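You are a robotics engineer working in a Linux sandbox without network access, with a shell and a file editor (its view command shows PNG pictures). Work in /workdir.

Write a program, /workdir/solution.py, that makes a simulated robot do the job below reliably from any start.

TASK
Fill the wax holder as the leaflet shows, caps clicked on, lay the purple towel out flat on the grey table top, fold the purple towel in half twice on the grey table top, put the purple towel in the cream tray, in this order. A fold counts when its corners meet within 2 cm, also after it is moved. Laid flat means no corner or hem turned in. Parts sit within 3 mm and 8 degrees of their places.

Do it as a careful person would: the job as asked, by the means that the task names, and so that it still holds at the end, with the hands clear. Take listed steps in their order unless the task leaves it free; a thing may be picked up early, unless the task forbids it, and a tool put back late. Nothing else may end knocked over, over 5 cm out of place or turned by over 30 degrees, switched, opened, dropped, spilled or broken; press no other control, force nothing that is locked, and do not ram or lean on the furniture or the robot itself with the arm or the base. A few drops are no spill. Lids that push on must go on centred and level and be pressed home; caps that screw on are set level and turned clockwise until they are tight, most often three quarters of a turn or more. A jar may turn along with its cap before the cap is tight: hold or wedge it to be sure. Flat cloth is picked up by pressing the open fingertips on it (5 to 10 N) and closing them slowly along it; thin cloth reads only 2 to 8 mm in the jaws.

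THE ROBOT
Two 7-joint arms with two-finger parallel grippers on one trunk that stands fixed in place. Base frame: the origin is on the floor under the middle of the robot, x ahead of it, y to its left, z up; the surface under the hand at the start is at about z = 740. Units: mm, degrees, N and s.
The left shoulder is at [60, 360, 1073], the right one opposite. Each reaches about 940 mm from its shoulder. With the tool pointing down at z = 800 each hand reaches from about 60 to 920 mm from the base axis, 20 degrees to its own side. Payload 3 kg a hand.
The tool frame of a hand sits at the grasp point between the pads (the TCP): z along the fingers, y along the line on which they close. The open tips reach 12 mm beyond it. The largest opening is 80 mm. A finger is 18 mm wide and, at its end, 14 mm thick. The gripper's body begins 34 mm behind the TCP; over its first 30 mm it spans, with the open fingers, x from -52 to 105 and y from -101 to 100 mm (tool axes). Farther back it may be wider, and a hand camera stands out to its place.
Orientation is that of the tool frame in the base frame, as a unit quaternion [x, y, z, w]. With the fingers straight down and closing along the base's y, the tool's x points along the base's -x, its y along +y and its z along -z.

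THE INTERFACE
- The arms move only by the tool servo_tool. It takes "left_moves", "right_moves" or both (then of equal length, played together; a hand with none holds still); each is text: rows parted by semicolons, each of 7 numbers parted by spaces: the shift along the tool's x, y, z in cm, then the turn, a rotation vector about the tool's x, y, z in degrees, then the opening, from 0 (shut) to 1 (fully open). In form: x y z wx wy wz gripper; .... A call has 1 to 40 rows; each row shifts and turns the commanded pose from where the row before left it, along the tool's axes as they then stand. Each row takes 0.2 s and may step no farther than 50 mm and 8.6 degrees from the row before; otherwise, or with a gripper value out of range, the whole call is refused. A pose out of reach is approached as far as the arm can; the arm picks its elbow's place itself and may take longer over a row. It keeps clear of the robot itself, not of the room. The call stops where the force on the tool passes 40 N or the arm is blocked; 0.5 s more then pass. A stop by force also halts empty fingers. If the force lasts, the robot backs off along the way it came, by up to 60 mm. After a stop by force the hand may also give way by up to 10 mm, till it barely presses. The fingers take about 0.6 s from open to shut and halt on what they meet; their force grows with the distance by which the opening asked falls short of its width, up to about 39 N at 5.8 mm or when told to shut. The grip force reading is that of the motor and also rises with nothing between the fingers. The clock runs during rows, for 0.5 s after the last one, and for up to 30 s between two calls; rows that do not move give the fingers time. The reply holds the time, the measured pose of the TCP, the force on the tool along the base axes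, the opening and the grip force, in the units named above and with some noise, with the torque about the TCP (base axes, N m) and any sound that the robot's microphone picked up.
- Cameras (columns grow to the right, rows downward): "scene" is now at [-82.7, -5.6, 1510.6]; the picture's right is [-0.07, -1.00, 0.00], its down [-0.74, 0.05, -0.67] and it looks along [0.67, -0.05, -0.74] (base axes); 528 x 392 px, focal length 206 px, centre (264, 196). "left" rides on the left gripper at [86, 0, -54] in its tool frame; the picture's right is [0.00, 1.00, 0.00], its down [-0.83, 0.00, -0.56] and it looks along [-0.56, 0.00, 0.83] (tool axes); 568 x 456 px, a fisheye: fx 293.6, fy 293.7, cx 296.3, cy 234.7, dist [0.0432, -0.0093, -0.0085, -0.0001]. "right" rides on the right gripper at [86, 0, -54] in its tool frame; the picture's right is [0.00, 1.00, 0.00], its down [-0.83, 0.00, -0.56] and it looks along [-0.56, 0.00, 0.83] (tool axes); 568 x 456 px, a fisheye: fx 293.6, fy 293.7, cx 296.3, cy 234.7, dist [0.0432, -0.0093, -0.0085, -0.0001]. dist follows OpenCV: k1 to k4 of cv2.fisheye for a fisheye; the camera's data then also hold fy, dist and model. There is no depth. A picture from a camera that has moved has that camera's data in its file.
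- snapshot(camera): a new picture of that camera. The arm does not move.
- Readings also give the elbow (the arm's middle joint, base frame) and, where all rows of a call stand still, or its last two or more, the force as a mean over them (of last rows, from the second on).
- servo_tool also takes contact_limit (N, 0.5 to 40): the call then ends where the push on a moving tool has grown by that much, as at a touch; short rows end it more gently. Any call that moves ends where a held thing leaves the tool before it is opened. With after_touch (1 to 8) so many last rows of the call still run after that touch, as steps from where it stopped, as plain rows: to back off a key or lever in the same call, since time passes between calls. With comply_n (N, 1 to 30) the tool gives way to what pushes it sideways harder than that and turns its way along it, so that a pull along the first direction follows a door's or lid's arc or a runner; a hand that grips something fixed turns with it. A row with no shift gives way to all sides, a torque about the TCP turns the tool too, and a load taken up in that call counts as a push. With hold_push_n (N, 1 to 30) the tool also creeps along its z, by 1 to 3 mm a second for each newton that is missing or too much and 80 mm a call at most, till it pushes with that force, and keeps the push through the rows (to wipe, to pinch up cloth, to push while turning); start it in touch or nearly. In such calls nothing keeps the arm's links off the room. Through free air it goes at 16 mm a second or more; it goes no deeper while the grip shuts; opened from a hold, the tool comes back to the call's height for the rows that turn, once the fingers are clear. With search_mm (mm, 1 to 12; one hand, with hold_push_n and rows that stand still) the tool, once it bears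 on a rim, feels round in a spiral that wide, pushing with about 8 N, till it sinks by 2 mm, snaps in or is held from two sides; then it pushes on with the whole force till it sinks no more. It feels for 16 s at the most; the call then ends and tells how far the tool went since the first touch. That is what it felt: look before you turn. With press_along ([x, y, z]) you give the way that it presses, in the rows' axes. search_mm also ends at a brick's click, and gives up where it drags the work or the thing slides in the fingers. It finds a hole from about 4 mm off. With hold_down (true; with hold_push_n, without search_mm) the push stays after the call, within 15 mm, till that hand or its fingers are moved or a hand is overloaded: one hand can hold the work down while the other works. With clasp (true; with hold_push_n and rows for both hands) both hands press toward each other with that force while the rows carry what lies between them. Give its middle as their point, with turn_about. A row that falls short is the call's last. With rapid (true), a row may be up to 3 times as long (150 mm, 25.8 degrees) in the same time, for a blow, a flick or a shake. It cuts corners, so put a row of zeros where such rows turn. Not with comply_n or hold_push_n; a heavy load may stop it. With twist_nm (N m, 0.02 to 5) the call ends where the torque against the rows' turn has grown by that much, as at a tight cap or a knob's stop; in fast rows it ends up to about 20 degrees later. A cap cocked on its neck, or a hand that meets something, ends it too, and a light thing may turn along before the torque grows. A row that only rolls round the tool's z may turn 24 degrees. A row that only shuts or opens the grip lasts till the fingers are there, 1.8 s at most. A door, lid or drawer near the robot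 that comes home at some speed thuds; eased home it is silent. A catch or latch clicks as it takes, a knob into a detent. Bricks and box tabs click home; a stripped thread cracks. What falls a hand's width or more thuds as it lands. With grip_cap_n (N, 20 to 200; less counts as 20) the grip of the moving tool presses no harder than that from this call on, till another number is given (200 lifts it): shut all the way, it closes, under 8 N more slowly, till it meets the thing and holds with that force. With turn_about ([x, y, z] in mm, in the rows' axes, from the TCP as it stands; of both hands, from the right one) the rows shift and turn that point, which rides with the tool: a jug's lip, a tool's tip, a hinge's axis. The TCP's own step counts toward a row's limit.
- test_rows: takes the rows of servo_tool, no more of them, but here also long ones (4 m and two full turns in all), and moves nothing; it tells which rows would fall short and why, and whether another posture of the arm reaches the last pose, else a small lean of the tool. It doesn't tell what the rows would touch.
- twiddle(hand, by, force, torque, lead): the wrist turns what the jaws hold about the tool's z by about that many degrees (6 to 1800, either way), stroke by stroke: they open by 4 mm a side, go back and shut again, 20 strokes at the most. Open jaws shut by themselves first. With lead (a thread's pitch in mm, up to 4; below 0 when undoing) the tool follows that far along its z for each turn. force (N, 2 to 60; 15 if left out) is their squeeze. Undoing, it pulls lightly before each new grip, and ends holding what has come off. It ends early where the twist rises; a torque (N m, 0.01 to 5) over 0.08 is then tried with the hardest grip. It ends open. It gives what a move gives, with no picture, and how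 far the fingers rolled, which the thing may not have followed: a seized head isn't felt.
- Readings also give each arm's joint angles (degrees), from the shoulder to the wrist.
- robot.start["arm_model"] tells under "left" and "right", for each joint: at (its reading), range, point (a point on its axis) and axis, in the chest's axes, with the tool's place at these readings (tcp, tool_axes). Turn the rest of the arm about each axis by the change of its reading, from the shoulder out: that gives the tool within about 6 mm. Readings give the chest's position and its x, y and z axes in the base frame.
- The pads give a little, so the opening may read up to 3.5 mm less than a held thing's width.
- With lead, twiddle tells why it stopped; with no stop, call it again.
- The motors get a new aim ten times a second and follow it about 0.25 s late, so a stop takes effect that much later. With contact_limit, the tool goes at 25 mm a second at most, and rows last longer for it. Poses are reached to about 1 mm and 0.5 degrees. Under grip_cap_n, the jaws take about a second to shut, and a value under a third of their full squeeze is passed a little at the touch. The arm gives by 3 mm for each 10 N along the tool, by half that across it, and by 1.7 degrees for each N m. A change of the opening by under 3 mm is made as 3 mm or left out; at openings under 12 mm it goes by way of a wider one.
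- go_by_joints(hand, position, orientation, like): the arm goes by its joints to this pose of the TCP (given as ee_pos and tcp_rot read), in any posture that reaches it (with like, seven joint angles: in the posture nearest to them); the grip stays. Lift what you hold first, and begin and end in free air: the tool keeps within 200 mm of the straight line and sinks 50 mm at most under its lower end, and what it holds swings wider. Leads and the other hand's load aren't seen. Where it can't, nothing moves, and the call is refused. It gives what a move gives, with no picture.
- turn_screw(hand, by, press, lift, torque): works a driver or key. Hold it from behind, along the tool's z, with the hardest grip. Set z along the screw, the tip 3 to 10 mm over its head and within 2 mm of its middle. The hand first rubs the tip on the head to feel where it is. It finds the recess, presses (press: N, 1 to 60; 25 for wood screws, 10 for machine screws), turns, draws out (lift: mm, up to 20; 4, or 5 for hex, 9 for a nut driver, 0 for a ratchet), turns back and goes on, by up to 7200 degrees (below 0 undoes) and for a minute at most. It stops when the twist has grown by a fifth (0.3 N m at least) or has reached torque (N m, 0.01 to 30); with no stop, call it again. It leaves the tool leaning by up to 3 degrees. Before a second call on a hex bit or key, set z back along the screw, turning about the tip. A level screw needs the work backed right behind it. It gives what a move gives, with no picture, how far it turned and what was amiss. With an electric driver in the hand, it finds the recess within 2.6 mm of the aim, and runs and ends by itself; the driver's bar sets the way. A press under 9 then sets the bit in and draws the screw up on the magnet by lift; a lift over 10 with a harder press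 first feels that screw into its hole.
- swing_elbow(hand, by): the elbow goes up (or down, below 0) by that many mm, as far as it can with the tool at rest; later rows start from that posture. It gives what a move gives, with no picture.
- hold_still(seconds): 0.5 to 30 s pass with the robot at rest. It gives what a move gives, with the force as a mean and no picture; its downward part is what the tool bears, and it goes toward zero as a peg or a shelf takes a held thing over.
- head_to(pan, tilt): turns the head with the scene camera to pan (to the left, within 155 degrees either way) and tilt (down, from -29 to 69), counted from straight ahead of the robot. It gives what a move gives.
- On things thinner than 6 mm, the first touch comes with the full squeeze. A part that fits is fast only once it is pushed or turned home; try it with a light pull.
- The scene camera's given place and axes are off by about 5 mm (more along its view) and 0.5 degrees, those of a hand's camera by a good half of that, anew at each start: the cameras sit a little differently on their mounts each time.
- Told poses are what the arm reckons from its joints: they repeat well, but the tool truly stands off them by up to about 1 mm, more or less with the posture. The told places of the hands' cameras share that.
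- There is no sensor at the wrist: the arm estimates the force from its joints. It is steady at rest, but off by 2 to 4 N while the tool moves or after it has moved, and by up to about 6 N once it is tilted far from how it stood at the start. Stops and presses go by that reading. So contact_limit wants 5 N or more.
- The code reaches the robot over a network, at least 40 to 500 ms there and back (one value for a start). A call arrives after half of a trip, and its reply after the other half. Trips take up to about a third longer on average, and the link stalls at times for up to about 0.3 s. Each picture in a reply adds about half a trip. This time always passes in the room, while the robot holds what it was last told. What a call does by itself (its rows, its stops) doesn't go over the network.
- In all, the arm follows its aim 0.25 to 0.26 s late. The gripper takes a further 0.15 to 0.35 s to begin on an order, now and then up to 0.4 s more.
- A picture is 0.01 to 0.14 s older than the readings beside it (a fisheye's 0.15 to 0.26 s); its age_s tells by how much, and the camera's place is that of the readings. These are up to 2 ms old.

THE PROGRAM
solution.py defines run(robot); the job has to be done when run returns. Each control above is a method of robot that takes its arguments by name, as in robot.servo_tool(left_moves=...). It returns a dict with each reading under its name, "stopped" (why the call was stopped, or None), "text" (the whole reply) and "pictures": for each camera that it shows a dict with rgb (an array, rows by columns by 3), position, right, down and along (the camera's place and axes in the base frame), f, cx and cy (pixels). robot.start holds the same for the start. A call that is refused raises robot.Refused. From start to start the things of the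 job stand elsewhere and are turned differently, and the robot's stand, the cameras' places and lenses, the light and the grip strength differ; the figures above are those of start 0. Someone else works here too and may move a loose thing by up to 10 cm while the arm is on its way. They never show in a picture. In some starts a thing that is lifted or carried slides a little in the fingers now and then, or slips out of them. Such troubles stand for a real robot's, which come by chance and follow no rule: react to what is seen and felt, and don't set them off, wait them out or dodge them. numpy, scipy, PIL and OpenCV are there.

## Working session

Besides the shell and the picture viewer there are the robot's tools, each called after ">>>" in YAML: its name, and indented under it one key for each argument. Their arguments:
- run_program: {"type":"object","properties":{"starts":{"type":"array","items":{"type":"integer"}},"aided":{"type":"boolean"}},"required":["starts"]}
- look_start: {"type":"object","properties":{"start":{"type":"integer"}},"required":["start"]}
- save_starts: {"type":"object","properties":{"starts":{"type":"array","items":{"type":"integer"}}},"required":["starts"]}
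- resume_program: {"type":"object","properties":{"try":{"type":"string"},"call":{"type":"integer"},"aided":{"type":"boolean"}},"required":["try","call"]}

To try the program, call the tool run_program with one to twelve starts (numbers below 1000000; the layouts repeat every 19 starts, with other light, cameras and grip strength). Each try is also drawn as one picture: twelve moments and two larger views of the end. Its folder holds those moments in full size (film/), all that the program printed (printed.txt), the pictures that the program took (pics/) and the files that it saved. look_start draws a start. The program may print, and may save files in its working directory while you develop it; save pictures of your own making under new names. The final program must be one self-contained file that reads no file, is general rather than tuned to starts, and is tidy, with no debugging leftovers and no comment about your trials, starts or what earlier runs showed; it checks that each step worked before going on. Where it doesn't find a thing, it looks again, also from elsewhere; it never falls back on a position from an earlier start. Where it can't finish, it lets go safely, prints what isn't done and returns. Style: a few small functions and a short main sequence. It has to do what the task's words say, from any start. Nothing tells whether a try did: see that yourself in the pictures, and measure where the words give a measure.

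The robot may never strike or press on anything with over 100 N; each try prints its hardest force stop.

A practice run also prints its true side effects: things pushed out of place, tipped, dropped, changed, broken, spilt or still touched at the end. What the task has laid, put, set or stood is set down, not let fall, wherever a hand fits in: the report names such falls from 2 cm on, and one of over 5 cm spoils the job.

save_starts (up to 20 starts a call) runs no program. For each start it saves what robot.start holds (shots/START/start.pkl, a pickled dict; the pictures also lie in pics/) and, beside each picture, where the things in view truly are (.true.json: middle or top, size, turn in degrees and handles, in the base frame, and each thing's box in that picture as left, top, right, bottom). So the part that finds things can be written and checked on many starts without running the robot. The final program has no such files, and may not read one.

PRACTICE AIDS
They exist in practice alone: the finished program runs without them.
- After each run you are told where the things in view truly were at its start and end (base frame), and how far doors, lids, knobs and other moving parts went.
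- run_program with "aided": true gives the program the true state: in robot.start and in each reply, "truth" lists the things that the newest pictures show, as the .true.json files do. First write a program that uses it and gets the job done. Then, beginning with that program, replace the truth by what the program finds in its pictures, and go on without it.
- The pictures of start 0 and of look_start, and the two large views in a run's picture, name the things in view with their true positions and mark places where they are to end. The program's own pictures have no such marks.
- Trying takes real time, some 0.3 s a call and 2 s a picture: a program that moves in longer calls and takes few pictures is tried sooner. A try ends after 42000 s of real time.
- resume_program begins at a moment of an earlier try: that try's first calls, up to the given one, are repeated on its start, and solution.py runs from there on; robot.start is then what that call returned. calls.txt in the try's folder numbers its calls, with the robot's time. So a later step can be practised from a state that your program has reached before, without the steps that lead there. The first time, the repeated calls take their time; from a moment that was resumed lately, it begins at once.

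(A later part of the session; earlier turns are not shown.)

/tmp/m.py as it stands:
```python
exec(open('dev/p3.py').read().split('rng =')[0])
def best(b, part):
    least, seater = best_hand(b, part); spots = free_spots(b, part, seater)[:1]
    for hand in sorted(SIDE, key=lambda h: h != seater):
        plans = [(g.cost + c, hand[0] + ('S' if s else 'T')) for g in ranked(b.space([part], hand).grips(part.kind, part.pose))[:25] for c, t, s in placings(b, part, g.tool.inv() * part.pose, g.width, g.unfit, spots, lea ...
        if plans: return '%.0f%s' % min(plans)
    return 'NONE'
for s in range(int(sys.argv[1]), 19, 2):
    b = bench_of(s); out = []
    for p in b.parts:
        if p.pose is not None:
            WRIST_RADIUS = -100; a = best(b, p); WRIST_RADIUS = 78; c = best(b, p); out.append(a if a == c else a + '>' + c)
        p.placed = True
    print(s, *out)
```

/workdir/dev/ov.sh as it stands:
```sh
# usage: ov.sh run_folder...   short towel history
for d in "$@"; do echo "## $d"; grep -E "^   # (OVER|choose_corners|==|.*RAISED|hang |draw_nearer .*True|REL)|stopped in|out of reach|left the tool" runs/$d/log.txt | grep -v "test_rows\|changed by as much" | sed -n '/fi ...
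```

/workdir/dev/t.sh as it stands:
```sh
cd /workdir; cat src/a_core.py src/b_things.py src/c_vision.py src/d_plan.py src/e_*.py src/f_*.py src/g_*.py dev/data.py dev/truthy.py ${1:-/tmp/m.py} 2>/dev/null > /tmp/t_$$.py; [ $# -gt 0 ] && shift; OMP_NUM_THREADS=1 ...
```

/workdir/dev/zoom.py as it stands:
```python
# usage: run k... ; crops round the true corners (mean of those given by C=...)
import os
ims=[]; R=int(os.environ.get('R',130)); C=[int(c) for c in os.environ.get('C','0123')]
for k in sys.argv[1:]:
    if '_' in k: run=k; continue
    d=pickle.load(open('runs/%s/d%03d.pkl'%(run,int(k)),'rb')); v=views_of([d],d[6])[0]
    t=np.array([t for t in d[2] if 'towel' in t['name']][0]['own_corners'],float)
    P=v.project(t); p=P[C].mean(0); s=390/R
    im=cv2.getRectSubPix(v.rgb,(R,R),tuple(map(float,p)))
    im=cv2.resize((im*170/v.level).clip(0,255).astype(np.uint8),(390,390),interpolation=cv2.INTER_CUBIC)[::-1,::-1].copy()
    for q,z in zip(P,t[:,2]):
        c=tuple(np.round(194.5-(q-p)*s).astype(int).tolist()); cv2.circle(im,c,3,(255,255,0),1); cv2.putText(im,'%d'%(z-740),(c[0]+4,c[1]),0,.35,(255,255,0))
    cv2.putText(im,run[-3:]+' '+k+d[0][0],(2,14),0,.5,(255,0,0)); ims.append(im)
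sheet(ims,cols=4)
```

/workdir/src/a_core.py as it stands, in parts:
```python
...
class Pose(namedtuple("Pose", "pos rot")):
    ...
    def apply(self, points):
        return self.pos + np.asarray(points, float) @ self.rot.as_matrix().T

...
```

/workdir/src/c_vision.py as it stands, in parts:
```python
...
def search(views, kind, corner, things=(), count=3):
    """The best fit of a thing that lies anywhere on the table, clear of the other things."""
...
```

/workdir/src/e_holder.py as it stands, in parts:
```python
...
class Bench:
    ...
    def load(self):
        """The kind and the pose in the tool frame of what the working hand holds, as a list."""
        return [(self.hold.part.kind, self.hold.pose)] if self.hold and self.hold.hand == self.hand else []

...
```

View /workdir/dev/a.png

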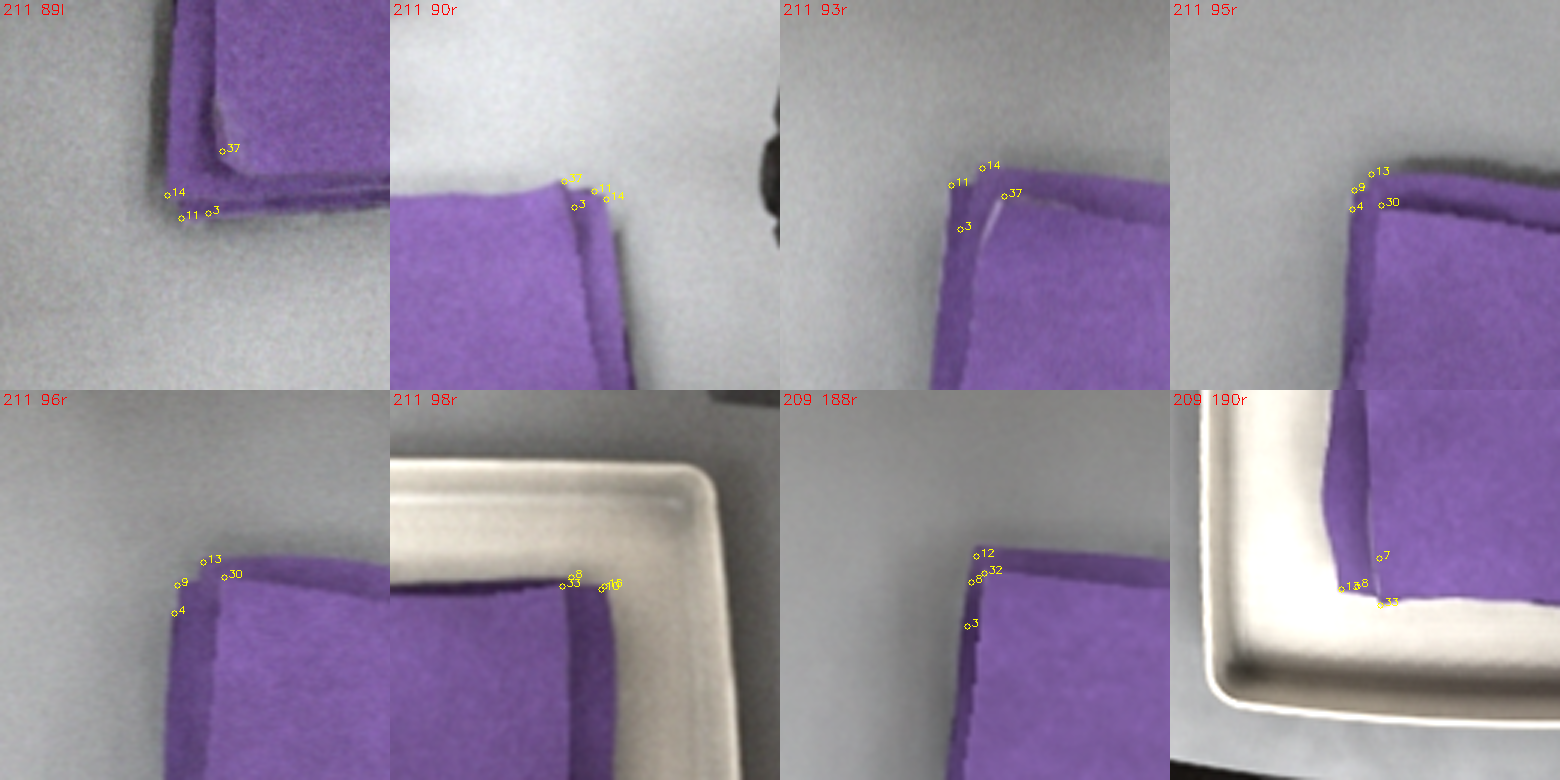

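```bash
cd /workdir; for r in 209 211 216 221; do echo "## $r"; python3 - $r <<'E'
import sys,re
L=open('runs/074_start%s/log.txt'%sys.argv[1]).read().split('\n')
for i,l in enumerate(L):
    if 'take_corners RAISED' in l:
        j=max(k for k in range(i) if 'choose_corners' in L[k]); print(L[j][24:])
        o=[]
        for m in L[j+1:i]:
            if 'look d' in m: o.append(m.split()[-1])
            elif 'test_rows' in m: o.append('T' if 'every row' in m else 't')
            elif 'servo_tool' in m:
                w=re.search(r'\| (.) n(\d+) .* w([\d.]+)/',m); e=m[m.rindex(' t'):] if 0 else re.split(r' t[\d.]+ ',m)[1]
                if w.group(2)=='1': o.append(w.group(1)+w.group(3))
                if e!='[]' and 'as was asked' not in e: o.append(e[:150])
        print('    ',' '.join(o))
E
done; W=150 sh dev/ov.sh 074_start209 074_start221 | sed 's/gaps.*//' | grep -v "^==\|RAISED" | sed -E 's/OVER (d[0-9]+) sides/\n\1/; s/ open.*//; s/left/l/g; s/right/r/g; s/, /,/g' | tr '\n' ' ' | sed 's/  d/\nd/g' | cut -c1-230
```

```text
## 209
 [('left', '12', '[655,18]', '41', 1), ('right', '14', '[442,-98]', '177', -1)]
     T d058 l4.4 l4.3 T d059 r0.0 r0.0 T d060 r0.0 r0.0 T d061 r0.0 r0.0
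## 211
 [('left', '15', '[474,33]', '39', 1), ('right', '8', '[261,-74]', '169', -1)]
     T d061 l3.4 l3.2 T d062 r0.0 r0.0 T d063 r0.0 r0.0 T d064 r0.0 r0.0
## 216
 [('left', '17', '[845,20]', '18', 1), ('right', '15', '[605,-16]', '153', -1)]
     T d067 l4.2 l4.2 t t t t t t t t t t t t t t t t t t t t t t t t t t t t t T ['stopped in row 23 (right hand): the force on the tool passed its limit at 46 N (the readings are from after the stop) (hand on the other arm); the c
 [('right', '11', '[725,-128]', '-44', -1), ('left', '5', '[514,-142]', '-134', 1)]
     T d103 r4.6 r4.6 t t t t t t t t t t t t t t t t t t
 [('left', '8', '[741,89]', '21', 1), ('right', '25', '[511,129]', '-155', -1)]
     T d112 l2.7 l2.7 t t t t t t t t t t t t t t t t t t t t t t t t t t t t t t t t t t
 [('right', '12', '[694,-122]', '14', -1), ('left', '25', '[509,-148]', '-142', 1)]
     T d121 r3.0 r3.0 t t t t t t t t t t t t t t t t t t
## 221
 [('right', '12', '[670,-145]', '-69', -1), ('left', '22', '[453,-77]', '-107', 1)]
     T d100 r4.0 r4.0 T d101
## 074_start209
d057 [133,170,168,243] area 0.252 cc [(l,12,[655,18],41,1),(r,14,[442,-98],177,-1)] hang 0
d063 [115,410,199,385] area 0.510 cc [(r,33,[684,-103],-67,-1),(l,7,[414,11],132,1)] hang 267.29999999999995
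d067 [336,236,292,411] area 0.760 cc [(l,10,[758,-21],19,-1),(r,18,[605,-264],-76,1)] hang 223.6
d071 [277,426,301,424] area 1.000
d077 [299,202,309,206] area 0.500
d079 [204,289,201,308] area 0.480
d085 [212,143,213,150] area 0.256
d098 [195,150,157,153] area 0.212 cc [(l,17,[678,-123],11,1),(r,12,[487,-256],-138,-1)] hang 184.7
d104 [84,307,185,268] area 0.355 cc [(r,12,[622,-28],20,1),(l,44,[405,103],94,-1)] hang 232.7
d110 [293,184,256,300] area 0.556 cc [(r,8,[399,-150],-131,-1),(l,14,[389,140],124,1)] hang 284.8
d114 [350,190,246,293] area 0.461 cc [(r,9,[692,90],24,1),(l,12,[410,159],131,-1)] hang 250.0
d118 [291,420,299,422] area 1.010
d124 [298,200,303,206] area 0.497
d126 [201,291,203,306] area 0.481
d130 [204,303,205,298] area 0.488
d136 [213,147,213,156] area 0.261
d149 [203,149,177,150] area 0.234 cc [(l,13,[529,-50],105,1),(r,9,[433,-223],-162,-1)] hang 190 797 servo_tool {} | l n19 [599.8,82.1,961.6] [stopped in row 3 (r hand): the force on the tool passed its limit at 40 N (the readings 
d155 [208,158,219,152] area 0.282 cc [(l,24,[541,69],46,-1),(r,37,[533,-123],-29,1)] hang 175.2
d161 [206,294,210,296] area 0.493 cc [(r,17,[653,-111],-47,1),(l,21,[651,91],48,-1)] hang 190 873 servo_tool {} | l n19 [577.4,79.6,939.4] [stopped in row 5 (r hand): the force on the tool passed its limit at 40 N (the readings ar
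d167 [202,301,225,298] area 0.590 cc [(l,14,[678,90],51,1),(r,12,[387,60],148,-1)] hang 238.60000000000002
d171 [294,420,299,417] area 1.013
d177 [299,206,300,212] area 0.510
d179 [207,294,204,295] area 0.478
d185 [204,146,209,156] area 0.250 ## 074_start221
d074 [126,174,173,243] area 0.246 cc [(l,12,[601,42],26,1),(r,12,[369,-45],170,-1)] 321 servo_tool {} | l n26 [547.4,38.7,958.6] [stopped in row 12 (r hand): the held thing l the tool; the commanded pose is now the measured one ha
d078 [27,398,182,397] area 0.349 cc [(r,19,[569,-126],-88,-1),(l,25,[324,-45],-179,1)] hang 229.9
d084 [343,165,450,71] area 0.364 cc [(r,22,[311,-194],-148,-1),(l,15,[288,75],109,1)] hang 232.1
d090 [244,171,421,190] area 0.375 cc [(r,10,[559,-264],-51,-1),(l,43,[335,-236],-129,1)] hang 190.5
d096 [156,160,159,123] area 0.176 cc [(r,21,[440,-75],-27,1)] hang 0
d099 [57,387,198,411] area 0.365 cc [(r,12,[670,-145],-69,-1),(l,22,[453,-77],-107,1)] hang 0
d103 [68,380,198,428] area 0.525 cc [(r,33,[621,-147],-78,-1),(l,18,[293,-53],-178,1)] hang 283.4
d107 [328,171,256,394] area 0.606 cc [(r,12,[627,-122],9,1),(l,12,[306,101],119,-1)] hang 284.1
d113 [337,260,395,300] area 0.719 cc [(r,10,[555,-248],-51,-1),(l,8,[303,-224],-150,1)] hang 191.1
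d117 [282,409,297,417] area 0.968 draw_nearer True
d119 [281,343,297,347] area 0.798 cc [(l,8,[639,44],35,-1),(r,8,[600,-246],-55,1)] hang 246.89999999999998
d123 [298,422,299,419] area 1.030
d129 [300,209,303,209] area 0.516
d131 [203,307,206,280] area 0.485 698 servo_tool {} | l n2 [333.4,-14.5,776.2] [r hand out of reach,approached as far as the arm can: row 1 (row 1: joint 3 at its end (1 is at the 699 servo_tool {} | l n9 [341.2,-15.4,792.8] [r ha
d137 [193,291,214,281] area 0.455
d139 [205,302,209,304] area 0.508 cc [(l,28,[593,-16],54,1),(r,5,[306,5],129,-1)] hang 244.5
d145 [292,169,291,216] area 0.461 cc [(r,9,[323,-204],-137,-1),(l,14,[302,73],151,1)] hang 231.8
d151 [287,158,292,217] area 0.446 cc [(r,12,[301,-208],-139,-1),(l,20,[300,72],148,1)] hang 245.89999999999998
d157 [280,163,292,208] area 0.442 cc [(l,10,[300,-198],-139,1)] hang 0
d160 [57,394,147,381] area 0.384 cc [(r,27,[674,-186],-71,-1),(l,7,[305,-63],161,1)] hang 214.8
d166 [317,180,245,282] area 0.454 cc [(r,10,[563,-39],-4,1),(l,14,[323,116],121,-1)] hang 245.2
d170 [296,422,297,423] area 1.023
d176 [300,200,306,207] area 0.500
d178 [206,303,203,277] area 0.469 970 servo_tool {} | l n2 [341.3,-9.0,776.8] [r hand out of reach,approached as far as the arm can: row 1 (row 1: joint 3 at its end (1 is at the 
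d184 [212,145,214,149] area 0.251 
```

```bash
cd /workdir; cat > dev/att.py <<'E'
import sys,re,glob,json,numpy as np
from collections import Counter
C=Counter()
for f in sys.argv[1:]:
    L=open(f+'/log.txt').read().split('\n'); over=[i for i,l in enumerate(L) if '# OVER' in l and ' own ' in l]
    for i,l in enumerate(L):
        if 'choose_corners' not in l or 'RAISED' in l: continue
        a=max(k for k in over if k<i); b=min([k for k in over if k>i],default=None)
        if b is None: continue
        own=np.array(json.loads(re.search(r'own (\S+)',L[a]).group(1)))
        ch=eval(l[l.index('[('):]); ids=[]
        for h,d,p,o,m in ch:
            D=np.linalg.norm(own[:,:2]-json.loads(p),axis=1); ids.append(''.join(str(k) for k in np.flatnonzero(D<22)) or 'x')
        txt=' '.join(L[i:b]); span=re.findall(r'# hang [\d.]+s ([\d.]+)',txt)
        ev='notaken' if 'take_corners RAISED' in txt else 'slip' if 'slipped' in txt else ''
        kind='single' if len(ids)==1 else 'short' if sorted(ids) in (['0','1'],['2','3']) else 'long' if sorted(ids) in (['0','3'],['1','2'],['0','2'],['1','3']) else 'false'
        A=lambda k: float(re.search(r'area (\S+)',L[k]).group(1))
        w=re.findall(r'\{\} \| (.) n1 [^|]* w([\d.]+)/',txt)
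        flat='lies_flat' in L[b+1] and 'True' in L[b+1]
        C[kind,ev,flat]+=1
        print(f[5:8],f[-3:],L[a][10:14],'%.2f'%A(a),kind,ids,[c[1] for c in ch],ev,[round(float(s)) for s in span],' '.join(x+y for x,y in w),'-> %.2f'%A(b),'FLAT' if flat else '', 'REACH' if re.search(r"servo_tool[^#]*?out of reach", ' # '.join(x for x in L[i:b] if 'test_rows' not in x)) else '')
print(sorted(C.items()))
E
python3 dev/att.py runs/049* runs/05[0-7]* runs/074* | sed "s/'//g; s/, /,/g" | grep -v single | cut -c1-600; grep -m1 "OVER d076" runs/074_start211/log.txt
```

```text
049 171 d061 0.25 short [2,3] [13,17]  [] l3.9 r0.0 r4.4 -> 0.84  
049 171 d066 0.84 short [2,3] [19,15]  [] l4.2 r4.4 -> 1.00 FLAT 
049 171 d086 0.28 false [023,1] [16,21]  [] l6.5 r0.0 r4.7 -> 0.46  
049 171 d093 0.46 short [0,1] [10,11]  [] r4.4 l4.4 -> 1.00 FLAT 
049 176 d054 0.24 short [2,3] [14,12]  [] l5.0 r0.0 r6.2 -> 0.97  
049 176 d059 0.97 short [3,2] [12,24]  [] r4.4 l4.8 -> 0.98  
049 176 d063 0.98 short [3,2] [11,13]  [] r4.4 l4.2 -> 0.98  
049 176 d067 0.98 short [3,2] [10,16]  [] r4.4 l4.4 -> 0.99  
049 176 d071 0.99 short [3,2] [14,11]  [] r4.4 l4.2 -> 0.99  
049 176 d075 0.99 short [3,2] [8,14]  [] r4.4 l4.2 -> 0.99  
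049 176 d079 0.99 short [3,2] [11,13]  [] r4.4 l4.2 -> 0.99  
049 178 d055 0.25 false [x,3] [15,17]  [] r12.6 l4.8 -> 0.20  
049 178 d061 0.20 long [0,3] [18,19]  [] r5.0 l4.5 -> 0.38  
049 178 d067 0.38 false [3,x] [17,29]  [] l5.0 r5.9 -> 0.53  
049 178 d073 0.53 long [0,3] [12,29]  [] l3.4 r4.8 -> 0.58  
049 178 d077 0.58 false [x,3] [47,21]  [] r8.1 -> 0.19  REACH
049 183 d070 0.24 short [2,3] [12,13]  [] l3.1 r3.7 -> 0.95  REACH
049 183 d074 0.95 short [2,3] [13,16]  [] l5.0 -> 0.49  REACH
049 183 d078 0.49 false [x,2] [24,18]  [] r5.0 l3.4 -> 0.46  
049 183 d084 0.46 short [1,0] [15,20]  [] r4.7 l6.8 -> 0.58  
049 183 d090 0.58 long [2,1] [17,19]  [] r3.1 l5.6 -> 0.84  
049 183 d096 0.84 false [x,0] [40,28]  [] r0.0 -> 0.81  
049 183 d099 0.81 short [0,1] [11,26]  [] l4.0 r7.4 -> 0.20  REACH
049 189 d048 0.23 short [2,3] [15,8]  [] l4.2 r0.0 r3.6 -> 0.90  
049 189 d053 0.90 short [1,0] [16,13]  [] l4.8 r4.8 -> 0.85  
049 189 d057 0.85 long [3,0] [15,8]  [] r4.8 l4.8 -> 0.74  
049 189 d063 0.74 long [3,0] [10,25]  [] r5.0 l5.2 -> 0.81  
049 189 d069 0.81 short [2,3] [17,13] slip [] r0.0 r0.0 r7.2 l3.4 l3.4 -> 0.49  
049 189 d074 0.49 long [1,2] [14,12]  [] l4.8 r3.2 -> 0.78  
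049 189 d080 0.78 short [0,1] [10,20]  [] l4.8 r4.8 -> 1.00 FLAT 
050 189 d004 0.90 short [1,0] [18,14]  [] l4.8 r4.8 -> 0.87  
051 183 d002 0.25 short [2,3] [11,11]  [222] l2.8 r0.0 r5.9 -> 0.61  
051 183 d007 0.61 false [x,1] [10,12]  [248] l4.7 r4.7 -> 0.68  REACH
051 183 d011 0.68 false [x,0] [15,10] notaken []  -> 0.73  REACH
051 183 d014 0.73 false [x,0] [10,12] notaken [0] l6.2 -> 0.34  REACH
051 183 d017 0.34 false [x,1] [29,12] notaken [0] l12.7 -> 0.25  REACH
051 183 d024 0.25 false [x,x] [9,14] notaken []  -> 0.15  REACH
051 183 d026 0.15 false [x,x] [17,18] notaken []  -> 0.16  REACH
051 183 d028 0.16 false [x,x] [15,20] notaken []  -> 0.15  REACH
051 183 d030 0.15 false [x,x] [14,19] notaken []  -> 0.15  REACH
051 183 d032 0.15 false [x,x] [14,20] notaken []  -> 0.15  REACH
051 183 d034 0.15 false [x,x] [29,18] notaken [0] l3.7 l3.7 -> 0.27  REACH
051 183 d037 0.27 false [x,0] [5,16] notaken []  -> 0.13  REACH
051 183 d039 0.13 false [x,x] [24,15] notaken []  -> 0.13  REACH
053 183 d002 0.25 short [2,3] [11,10]  [239] l2.8 r4.7 -> 1.00  
053 183 d006 1.00 short [2,3] [12,11]  [240] l3.7 r4.0 -> 0.97  
053 183 d010 0.97 short [2,3] [9,19]  [208] l4.0 r4.3 -> 0.77  REACH
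053 183 d014 0.77 false [x,2] [22,10]  [246] r6.8 l3.1 -> 0.91  REACH
053 183 d018 0.91 short [1,0] [12,10]  [221] l4.3 r4.3 -> 0.88  
053 183 d022 0.88 short [3,2] [10,8]  [224] r4.3 l4.3 -> 0.90  
053 183 d026 0.90 short [1,0] [10,9]  [230] l4.3 r4.3 -> 0.92  
053 183 d030 0.92 short [3,2] [7,10]  [229] r4.3 l4.7 -> 0.92  
053 183 d034 0.92 short [1,0] [10,10]  [231] l4.3 r4.3 -> 0.88  
053 183 d038 0.88 short [3,2] [7,9]  [232] r4.3 l4.3 -> 0.88  
053 183 d042 0.88 short [1,0] [11,10]  [229] l4.3 r4.3 -> 0.89  
053 183 d046 0.89 short [3,2] [7,10]  [231] r4.3 l4.3 -> 0.93  
053 183 d050 0.93 short [1,0] [7,10]  [232] l4.3 r4.3 -> 0.88  
054 183 d002 0.91 short [1,0] [11,10]  [221] l4.7 r4.7 -> 0.88  
055 183 d004 0.82 short [1,0] [14,9]  [247] l4.3 r4.3 -> 1.03 FLAT 
057 195 d048 0.24 short [2,3] [10,10]  [189] l4.6 r0.0 r7.0 -> 0.76  
057 195 d053 0.76 false [2,x] [14,15]  [184] l4.6 r6.3 -> 0.76  
057 195 d057 0.76 false [2,x] [13,16]  [185] l5.0 r6.6 -> 0.75  
057 195 d061 0.75 false [2,x] [10,16]  [185] l5.0 r7.0 -> 0.75  
057 195 d065 0.75 false [2,x] [9,16]  [194] l4.5 r5.2 -> 0.76  
057 195 d069 0.76 false [2,x] [10,30]  [195] l4.5 r6.3 -> 0.80  
057 195 d073 0.80 long [1,2] [12,11]  [280] l4.5 r4.6 -> 0.67  
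057 195 d077 0.67 short [3,2] [12,12]  [246] r4.5 l4.3 -> 1.01 FLAT 
074 209 d057 0.25 short [2,3] [12,14] notaken [0] l4.3 r0.0 r0.0 r0.0 -> 0.51  
074 209 d063 0.51 false [x,2] [33,7]  [267] r4.6 l4.1 -> 0.76  
074 209 d067 0.76 short [1,0] [10,18]  [224] l4.2 r4.4 -> 1.00 FLAT 
074 209 d098 0.21 false [0123,x] [17,12]  [185] l4.6 r3.6 -> 0.35  
074 209 d104 0.35 long [0,2] [12,44]  [233] r4.3 l6.8 -> 0.56  
074 209 d110 0.56 long [0,2] [8,14]  [285] r4.4 l4.3 -> 0.46  
074 209 d114 0.46 short [3,2] [9,12]  [250] r4.3 l4.2 -> 1.01 FLAT 
074 209 d149 0.23 false [x,x] [13,9]  [190] l8.6 r9.5 -> 0.28  
074 209 d155 0.28 false [013,x] [24,37]  [175] l3.8 r6.7 -> 0.49  
074 209 d161 0.49 false [x,03] [17,21]  [190] r4.1 l5.8 -> 0.59  
074 209 d167 0.59 short [2,3] [14,12]  [239] l5.8 r4.2 -> 1.01 FLAT 
074 211 d060 0.24 short [2,3] [15,8] notaken [0] l3.2 r0.0 r0.0 r0.0 -> 0.47  
074 211 d066 0.47 long [1,2] [36,22]  [283] l6.0 l6.0 r7.7 -> 0.47  
074 211 d072 0.47 short [3,2] [11,13]  [241] r4.4 l5.4 -> 1.01 FLAT 
074 216 d066 0.25 short [2,3] [17,15] notaken [0] l4.2 -> 0.30  
074 216 d072 0.41 false [x,x] [32,38] slip [0] l3.4 r7.2 -> 0.39  
074 216 d076 0.39 false [x,2] [27,19]  [275] l4.2 r4.6 -> 0.76  
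074 216 d082 0.76 short [3,2] [12,11]  [240] r4.2 l4.2 -> 0.70  REACH
074 216 d086 0.70 false [x,3] [9,11]  [284] r4.6 l4.2 -> 0.88  
074 216 d090 0.88 short [2,3] [17,7]  [238] l4.2 r4.2 -> 0.61  REACH
074 216 d096 0.61 short [2,3] [7,6]  [237] l4.6 r12.9 -> 0.51  REACH
074 216 d102 0.51 long [0,3] [11,5] notaken [0] r4.6 -> 0.32  
074 216 d105 0.32 long [2,0] [14,9]  [284] l4.2 r4.9 -> 0.36  
074 216 d111 0.36 false [3,x] [8,25] notaken [0] l2.7 -> 0.37  
074 216 d114 0.37 false [x,3] [28,15]  [269] r9.1 r9.1 l6.5 -> 0.38  
074 216 d120 0.38 false [0,x] [12,25] notaken [0] r3.0 -> 0.34  
074 221 d074 0.25 short [2,3] [12,12] slip [0] l2.6 r2.2 -> 0.35  
074 221 d078 0.35 false [x,2] [19,25]  [230] r7.0 l3.7 -> 0.36  
074 221 d084 0.36 false [x,2] [22,15]  [232] r9.2 l3.1 -> 0.38  
074 221 d090 0.38 false [x,x] [10,43]  [190] r4.8 r4.8 l51.9 l9.2 -> 0.18  
074 221 d099 0.36 long [1,3] [12,22] notaken [0] r4.0 -> 0.53  
074 221 d103 0.53 false [x,1] [33,18]  [283] r6.4 l6.2 -> 0.61  
074 221 d107 0.61 long [2,1] [12,12]  [284] r4.4 l4.0 -> 0.72  
074 221 d113 0.72 short [3,2] [10,8]  [191] r3.1 l2.4 -> 0.97  
074 221 d119 0.80 short [1,0] [8,8]  [247] l4.4 r4.4 -> 1.03 FLAT 
074 221 d139 0.51 false [3,12] [28,5]  [244] l7.0 r2.0 -> 0.46  
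074 221 d145 0.46 false [1,03] [9,14]  [232] r3.3 l5.9 -> 0.45  
074 221 d151 0.45 false [1,03] [12,20]  [246] r3.1 l7.0 -> 0.44  
074 221 d160 0.38 false [x,1] [27,7]  [215] r4.8 l6.6 -> 0.45  
074 221 d166 0.45 short [0,1] [10,14]  [245] r4.4 l4.4 -> 1.02 FLAT 
   # OVER d076 seen [[263,142],[261,-153],[672,-153],[678,144]] sides [295,411,297,416] area 1.008 own [[668,-154,743],[674,141,743],[263,141,743],[262,-150,744]] open 1.0 gaps [295,501,411,406,504,291]
```

```bash
cd /workdir; R=260 C=3 sh dev/t.sh dev/zoom.py 074_start209 57 59 60 61 074_start211 62 64 074_start221 76 057_start195 50; sed -n '/look d059/,/look d060/p' runs/074_start209/log.txt | grep servo | sed -E 's/servo_tool//; s/j\[[^]]*\]//' | cut -c1-130
```

```text
251  {} | r n4 [458.2,-98.3,785.5] F[0.6,-0.6,1.6] w52.0/0.1  t410.3 []
252  {'contact_limit': 10} | r n7 [459.5,-96.4,760.9] F[-0.5,-0.9,4.2] w52.1/1.0  t412.6 ["stopped in row 7 (right hand): the forc
253  {'hold_push_n': 7} | r n4 [459.6,-96.6,760.3] F[1.1,-0.4,6.4] w52.1/0.2  t414.0 []
254  {'hold_push_n': 7} | r n1 [460.0,-96.7,760.2] F[2.1,-2.5,7.3] w0.0/30.2  t415.8 []
255  {} | r n2 [456.6,-97.8,773.7] F[-1.1,-0.1,0.2] w0.0/30.7  t416.7 []
256  {} | r n1 [456.8,-97.9,773.6] F[-0.4,-0.3,0.1] w0.0/30.8  t417.5 []
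257  {} | r n9 [456.8,-99.1,858.1] F[0.2,-1.0,-0.3] w52.0/0.1  t420.5 []
259  {} | r n6 [458.5,-97.5,840.6] F[0.4,-0.4,2.3] w52.0/0.0  t422.6 []
```

View /workdir/dev/a.png

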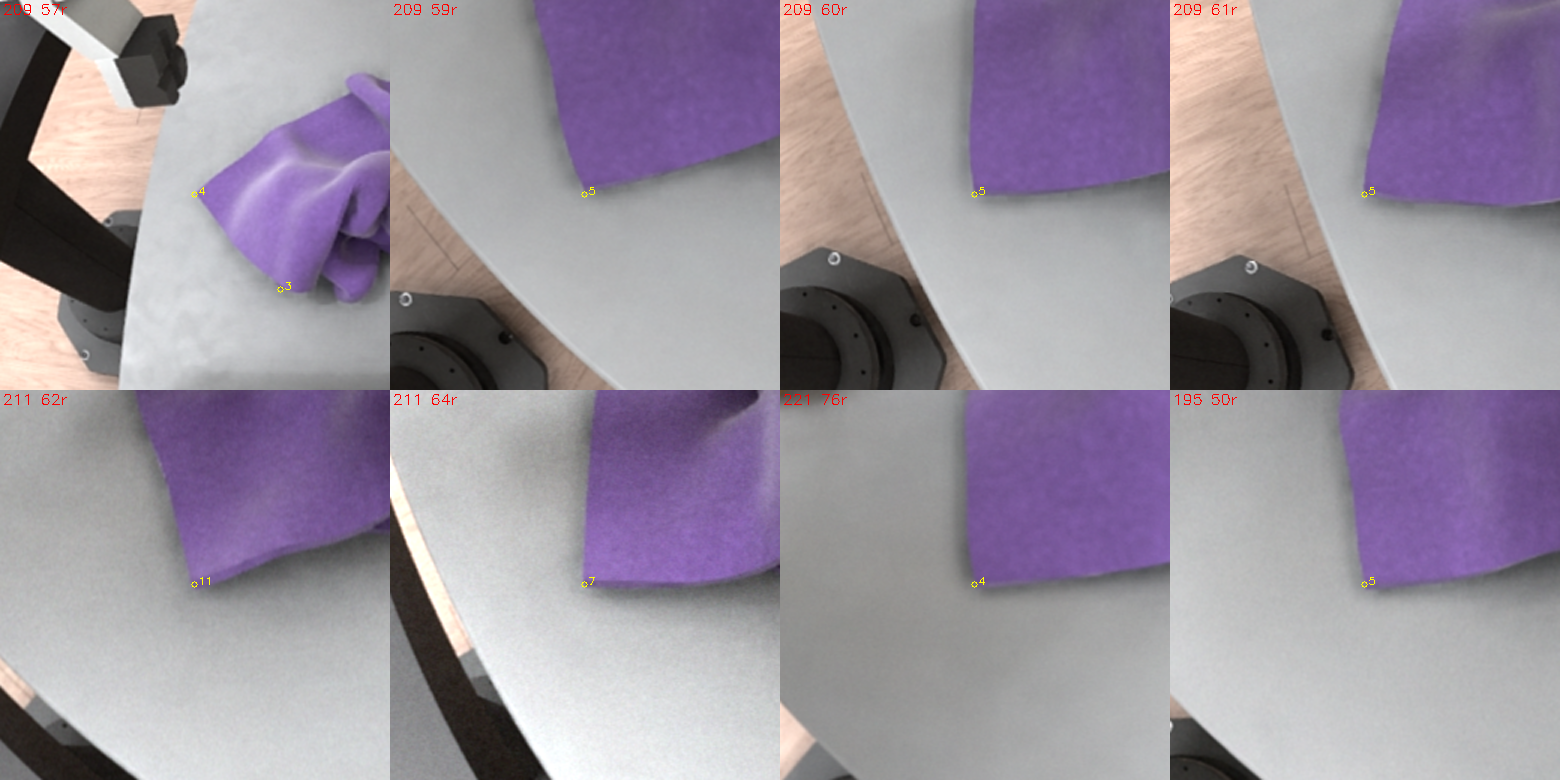

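```bash
cd /workdir; python3 - <<'E'
import glob,re,json,numpy as np
for f in sorted(glob.glob('runs/0[5-7]*/log.txt')):
    L=open(f).read().split('\n')
    for i,l in enumerate(L):
        if re.match(r'   # F[12] ',l):
            o=[m for m in L[:i] if '# OVER' in m][-1]
            own=np.array(json.loads(re.search(r'own (\S+)',o).group(1)))
            print(f[5:8],f[14:17],np.sort(own[:,2])-740,re.sub(r'(seen|mid|moved)\S+ ','',l[5:])[:150])
E
```

```text
057 195 [ 3  3 13 24] F1 w[4.3, 4.6] | l L381 end[-35,-47] err[10,-17] | r L380 end[-39,21] err[3,-9]
057 195 [ 3  8 13 32] F2 w[6.6, 8.5] pre far[8,2] near[16,9] | L245 end[-41,-38] | ib,it,ot [[9,3],[23,-2],[8,-2]] max 23
065 171 [ 3  8 13 24] F2 w[7.8, 14.3] pre far[11,0] near[10,5] | L254 end[-40,-26] | ib,it,ot [[8,-3],[22,2],[7,1]] max 22
066 171 [ 3  8 12 24] F2 w[7.8, 8.3] pre far[11,0] near[10,5] | L254 end[-43,-25] | ib,it,ot [[8,-2],[22,3],[6,1]] max 22
067 171 [ 3  8 13 26] F2 w[7.3, 14.3] pre far[11,0] near[10,5] | L253 end[-34,-23] | ib,it,ot [[8,-2],[24,1],[8,1]] max 24
068 171 [ 3  8 12 22] F2 w[7.8, 14.0] pre far[11,0] near[10,5] | L254 end[-45,-23] | ib,it,ot [[8,-2],[16,4],[2,1]] max 17
069 171 [ 3  9 14 26] F2 w[7.5, 14.0] pre far[11,0] near[10,5] | L254 end[-50,-25] | ib,it,ot [[8,-2],[14,1],[-3,0]] max 17
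070 171 [ 3  9 13 22] F2 w[7.5, 14.6] pre far[11,0] near[10,5] | L254 end[-64,-24] | ib,it,ot [[9,-2],[0,5],[-14,2]] max 23
071 171 [ 3  8 13 21] F2 w[7.8, 12.0] pre far[11,0] near[10,5] | L253 end[-44,-24] | ib,it,ot [[9,-3],[15,4],[2,-1]] max 16
072 171 [ 3  8 14 21] F2 w[7.8, 12.0] pre far[11,0] near[10,5] | L254 end[-50,-29] | ib,it,ot [[8,-2],[8,-1],[-4,-7]] max 13
074 209 [ 3  3  8 10] F1 w[3.8, 3.8] | l L395 end[-34,-46] err[-8,-24] | r L380 end[-38,15] err[4,-18]
074 209 [ 3 11 17 27] F2 w[6.2, 7.1] pre far[17,4] near[23,-10] | L257 end[-46,-26] | ib,it,ot [[13,-1],[5,-12],[5,-3]] max 14
074 209 [ 3  4 11 20] F1 w[3.6, 4.2] | l L396 end[-35,-44] err[-4,-15] | r L380 end[-38,16] err[-1,-12]
074 209 [ 3  9 15 26] F2 w[6.5, 9.1] pre far[11,-2] near[14,-5] | L249 end[-57,-22] | ib,it,ot [[-1,-1],[14,-10],[-5,-6]] max 19
074 209 [ 3  3 14 17] F1 w[4.2, 4.2] | l L378 end[-36,-40] err[14,-14] | r L381 end[-38,19] err[-1,-12]
074 209 [ 3  8 12 32] F2 w[6.2, 7.0] pre far[11,-2] near[14,9] | L250 end[-46,-28] | ib,it,ot [[11,0],[17,0],[-1,-6]] max 19
074 211 [ 3  3 16 22] F1 w[4.1, 4.2] | l L374 end[-36,-39] err[14,-12] | r L373 end[-41,17] err[-2,-12]
074 211 [ 3 11 14 37] F2 w[6.6, 9.4] pre far[12,-1] near[10,12] | L251 end[-43,-31] | ib,it,ot [[9,4],[14,-4],[-9,-14]] max 25
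074 221 [ 3  6  8 13] F1 w[2.9, 2.9] | l L397 end[-40,-43] err[-10,-15] | r L391 end[-40,13] err[-17,-12]
074 221 [ 6  8  8 18] F2 w[5.9, 6.6] pre far[15,-16] near[13,-14] | L259 end[-232,-44] | ib,it,ot [[12,-20],[-282,-44],[-290,-28]] max 302
074 221 [ 3  6  8 10] F1 w[3.1, 3.3] | l L395 end[-34,-48] err[-10,-19] | r L367 end[-33,11] err[2,-8]
074 221 [ 6  8 15 19] F2 w[6.8, 8.1] pre far[7,0] near[18,-14] | L257 end[-53,-29] | ib,it,ot [[8,-5],[1,-15],[-6,-3]] max 15
```

```bash
cd /workdir; python3 - <<'E'
import glob,re,json,numpy as np
rows=[]
for f in sorted(glob.glob('runs/0[5-7]*/log.txt')+glob.glob('runs/049*/log.txt')):
    L=[l for l in open(f).read().split('\n')]
    for i,l in enumerate(L):
        if "{'hold_push_n': 7}" in l and l.count('|')==1 and ' n4 ' in l:
            z=float(re.search(r'n\d+ \[[^,]*,[^,]*,([^\]]*)\]',l).group(1)); o=float(re.search(r' w([\d.]+)/',l).group(1))
            w=float(re.search(r' w([\d.]+)/',L[i+2]).group(1))
            k=[m for m in L[:i] if 'look d' in m][-1].split()[-1]
            import pickle
            from scipy.spatial.transform import Rotation
            d=pickle.load(open(f[:-7]+k+'.pkl','rb')); t=np.arccos(-Rotation.from_quat(d[4]).apply([0,0,1])[2].clip(-1,1))
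            rows.append((z-740-12*np.cos(t)-9*np.sin(t),o,w,np.degrees(t)))
rows=np.array(rows)
for lo,hi in ((-9,2),(2,3),(3,4),(4,5),(5,6),(6,7),(7,9),(9,12),(12,50)):
    r=rows[(rows[:,0]>=lo)&(rows[:,0]<hi)]; print(lo,hi,len(r),'fail',(r[:,2]<1).sum(),'thin',((r[:,2]>=1)&(r[:,2]<3.5)).sum(),'tilt',r[:,3].mean().round())
print(rows[rows[:,2]<1].round(1).tolist())
E
```

```text
-9 2 0 fail 0 thin 0 tilt nan
2 3 12 fail 0 thin 1 tilt 15.0
3 4 86 fail 0 thin 7 tilt 6.0
4 5 25 fail 1 thin 2 tilt 1.0
5 6 16 fail 0 thin 2 tilt 3.0
6 7 26 fail 1 thin 8 tilt 1.0
7 9 17 fail 6 thin 2 tilt 1.0
9 12 11 fail 4 thin 0 tilt 3.0
12 50 20 fail 2 thin 1 tilt 7.0
[[8.1, 52.0, 0.0, 0.1], [17.4, 51.5, 0.0, 0.1], [12.0, 52.0, 0.0, 0.2], [4.1, 51.8, 0.0, 0.1], [8.3, 51.6, 0.0, 0.2], [27.9, 52.2, 0.0, 0.3], [7.2, 52.1, 0.0, 0.2], [9.5, 52.0, 0.0, 0.3], [8.3, 52.1, 0.0, 0.3], [7.8, 58.1, 0.0, 0.2], [6.6, 45.8, 0.0, 0.3], [9.1, 52.2, 0.0, 0.1], [9.0, 58.1, 0.0, 0.2], [9.3, 45.9, 0.0, 0.1]]<stdin>:16: RuntimeWarning: Mean of empty slice.
numpy/_core/_methods.py:144: RuntimeWarning: invalid value encountered in scalar divide
  ret = ret.dtype.type(ret / rcount)
```

```bash
cd /workdir; python3 - <<'E'
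import glob,re,json,numpy as np
for f in sorted(glob.glob('runs/0[5-7]*/log.txt')+glob.glob('runs/049*/log.txt')):
    L=open(f).read().split('\n')
    for i,l in enumerate(L):
        if 'lies_flat' in l and 'True' in l:
            o=L[i-1]; own=np.array(json.loads(re.search(r'own (\S+)',o).group(1)))
            print(f[5:8],f[14:17],re.search(r'sides (\S+)',o).group(1), np.linalg.norm(own-np.roll(own,-1,0),axis=1).round(), own.tolist())
            H=[m for m in L[i:i+80] if '  hem ' in m][:4]
            if len(H)==4: print('      mid', re.search(r'own (\S+)',H[3]).group(1), [re.findall(r'n\d+ (\S+)',m) for m in L[i:L.index(H[3],i)] if 'servo' in m][-1])
E
```

```text
049 171 [283,411,292,416] [297. 413. 287. 414.] [[821, -150, 743], [818, 147, 743], [405, 145, 749], [407, -142, 743]]
      mid [[710,106,743],[421,94,743],[428,98,748],[714,103,762]] ['[571.0,109.3,1000.4]', '[572.3,-107.4,1000.7]']
049 171 [284,412,291,413] [285. 411. 295. 415.] [[405, -139, 743], [401, 146, 743], [812, 155, 748], [820, -140, 743]]
      mid [[708,116,752],[431,99,756],[421,94,747],[697,116,743]] ['[571.6,110.3,1000.0]', '[571.3,-110.7,1000.4]']
049 189 [285,414,293,412] [289. 415. 299. 412.] [[454, 111, 743], [455, -178, 743], [870, -186, 743], [866, 113, 746]]
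      mid [[466,64,751],[756,92,761],[745,94,743],[456,52,744]] ['[620.7,88.1,1001.8]', '[620.4,-131.1,1000.5]']
055 183 [290,417,294,421] [294. 413. 298. 414.] [[284, -206, 747], [286, 88, 753], [699, 95, 746], [698, -203, 750]]
      mid [[620,35,747],[330,33,750],[323,44,744],[610,49,749]] ['[464.2,51.1,1000.9]', '[465.5,-169.5,999.9]']
057 195 [289,406,290,415] [294. 415. 293. 407.] [[775, -162, 743], [781, 132, 743], [366, 130, 743], [368, -163, 745]]
      mid [[665,92,743],[377,68,743],[393,77,753],[673,94,764]] ['[535.9,92.9,1000.9]', '[535.9,-127.7,1000.0]']
074 209 [277,426,301,424] [273. 413. 298. 414.] [[375, -146, 743], [392, 126, 754], [805, 127, 743], [788, -171, 743]]
      mid [[550,-174,879],[575,121,864],[749,106,743],[711,-189,743]] ['[573.3,93.8,862.4]', '[559.6,-137.0,863.6]']
074 209 [291,420,299,422] [296. 415. 291. 417.] [[828, -145, 744], [819, 151, 743], [404, 144, 750], [411, -147, 745]]
      mid [[722,-162,744],[736,135,743],[562,140,865],[553,-146,849]] ['[563.1,111.6,861.8]', '[569.0,-125.1,863.0]']
074 209 [294,420,299,417] [297. 412. 290. 416.] [[827, -158, 743], [819, 139, 743], [407, 133, 743], [411, -157, 744]]
      mid [[725,-157,743],[718,140,743],[556,125,855],[555,-158,850]] ['[562.9,100.9,862.9]', '[568.6,-134.6,863.7]']
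074 211 [295,411,297,416] [295. 411. 291. 406.] [[668, -154, 743], [674, 141, 743], [263, 141, 743], [262, -150, 744]]
      mid [[580,-155,743],[583,138,743],[419,133,853],[412,-151,847]] ['[431.6,107.2,862.2]', '[427.8,-129.4,862.6]']
074 221 [298,422,299,419] [294. 410. 294. 415.] [[290, -212, 751], [281, 82, 748], [691, 89, 743], [705, -205, 746]]
      mid [[465,-216,865],[456,78,869],[633,80,743],[633,-215,746]] ['[456.7,51.1,863.4]', '[465.2,-189.5,863.1]']
074 221 [296,422,297,423] [293. 412. 294. 410.] [[285, -210, 747], [288, 83, 754], [700, 86, 746], [695, -208, 757]]
      mid [[461,-213,880],[461,76,866],[636,48,746],[595,-243,757]] ['[461.5,48.6,861.9]', '[460.8,-188.8,861.7]']
```

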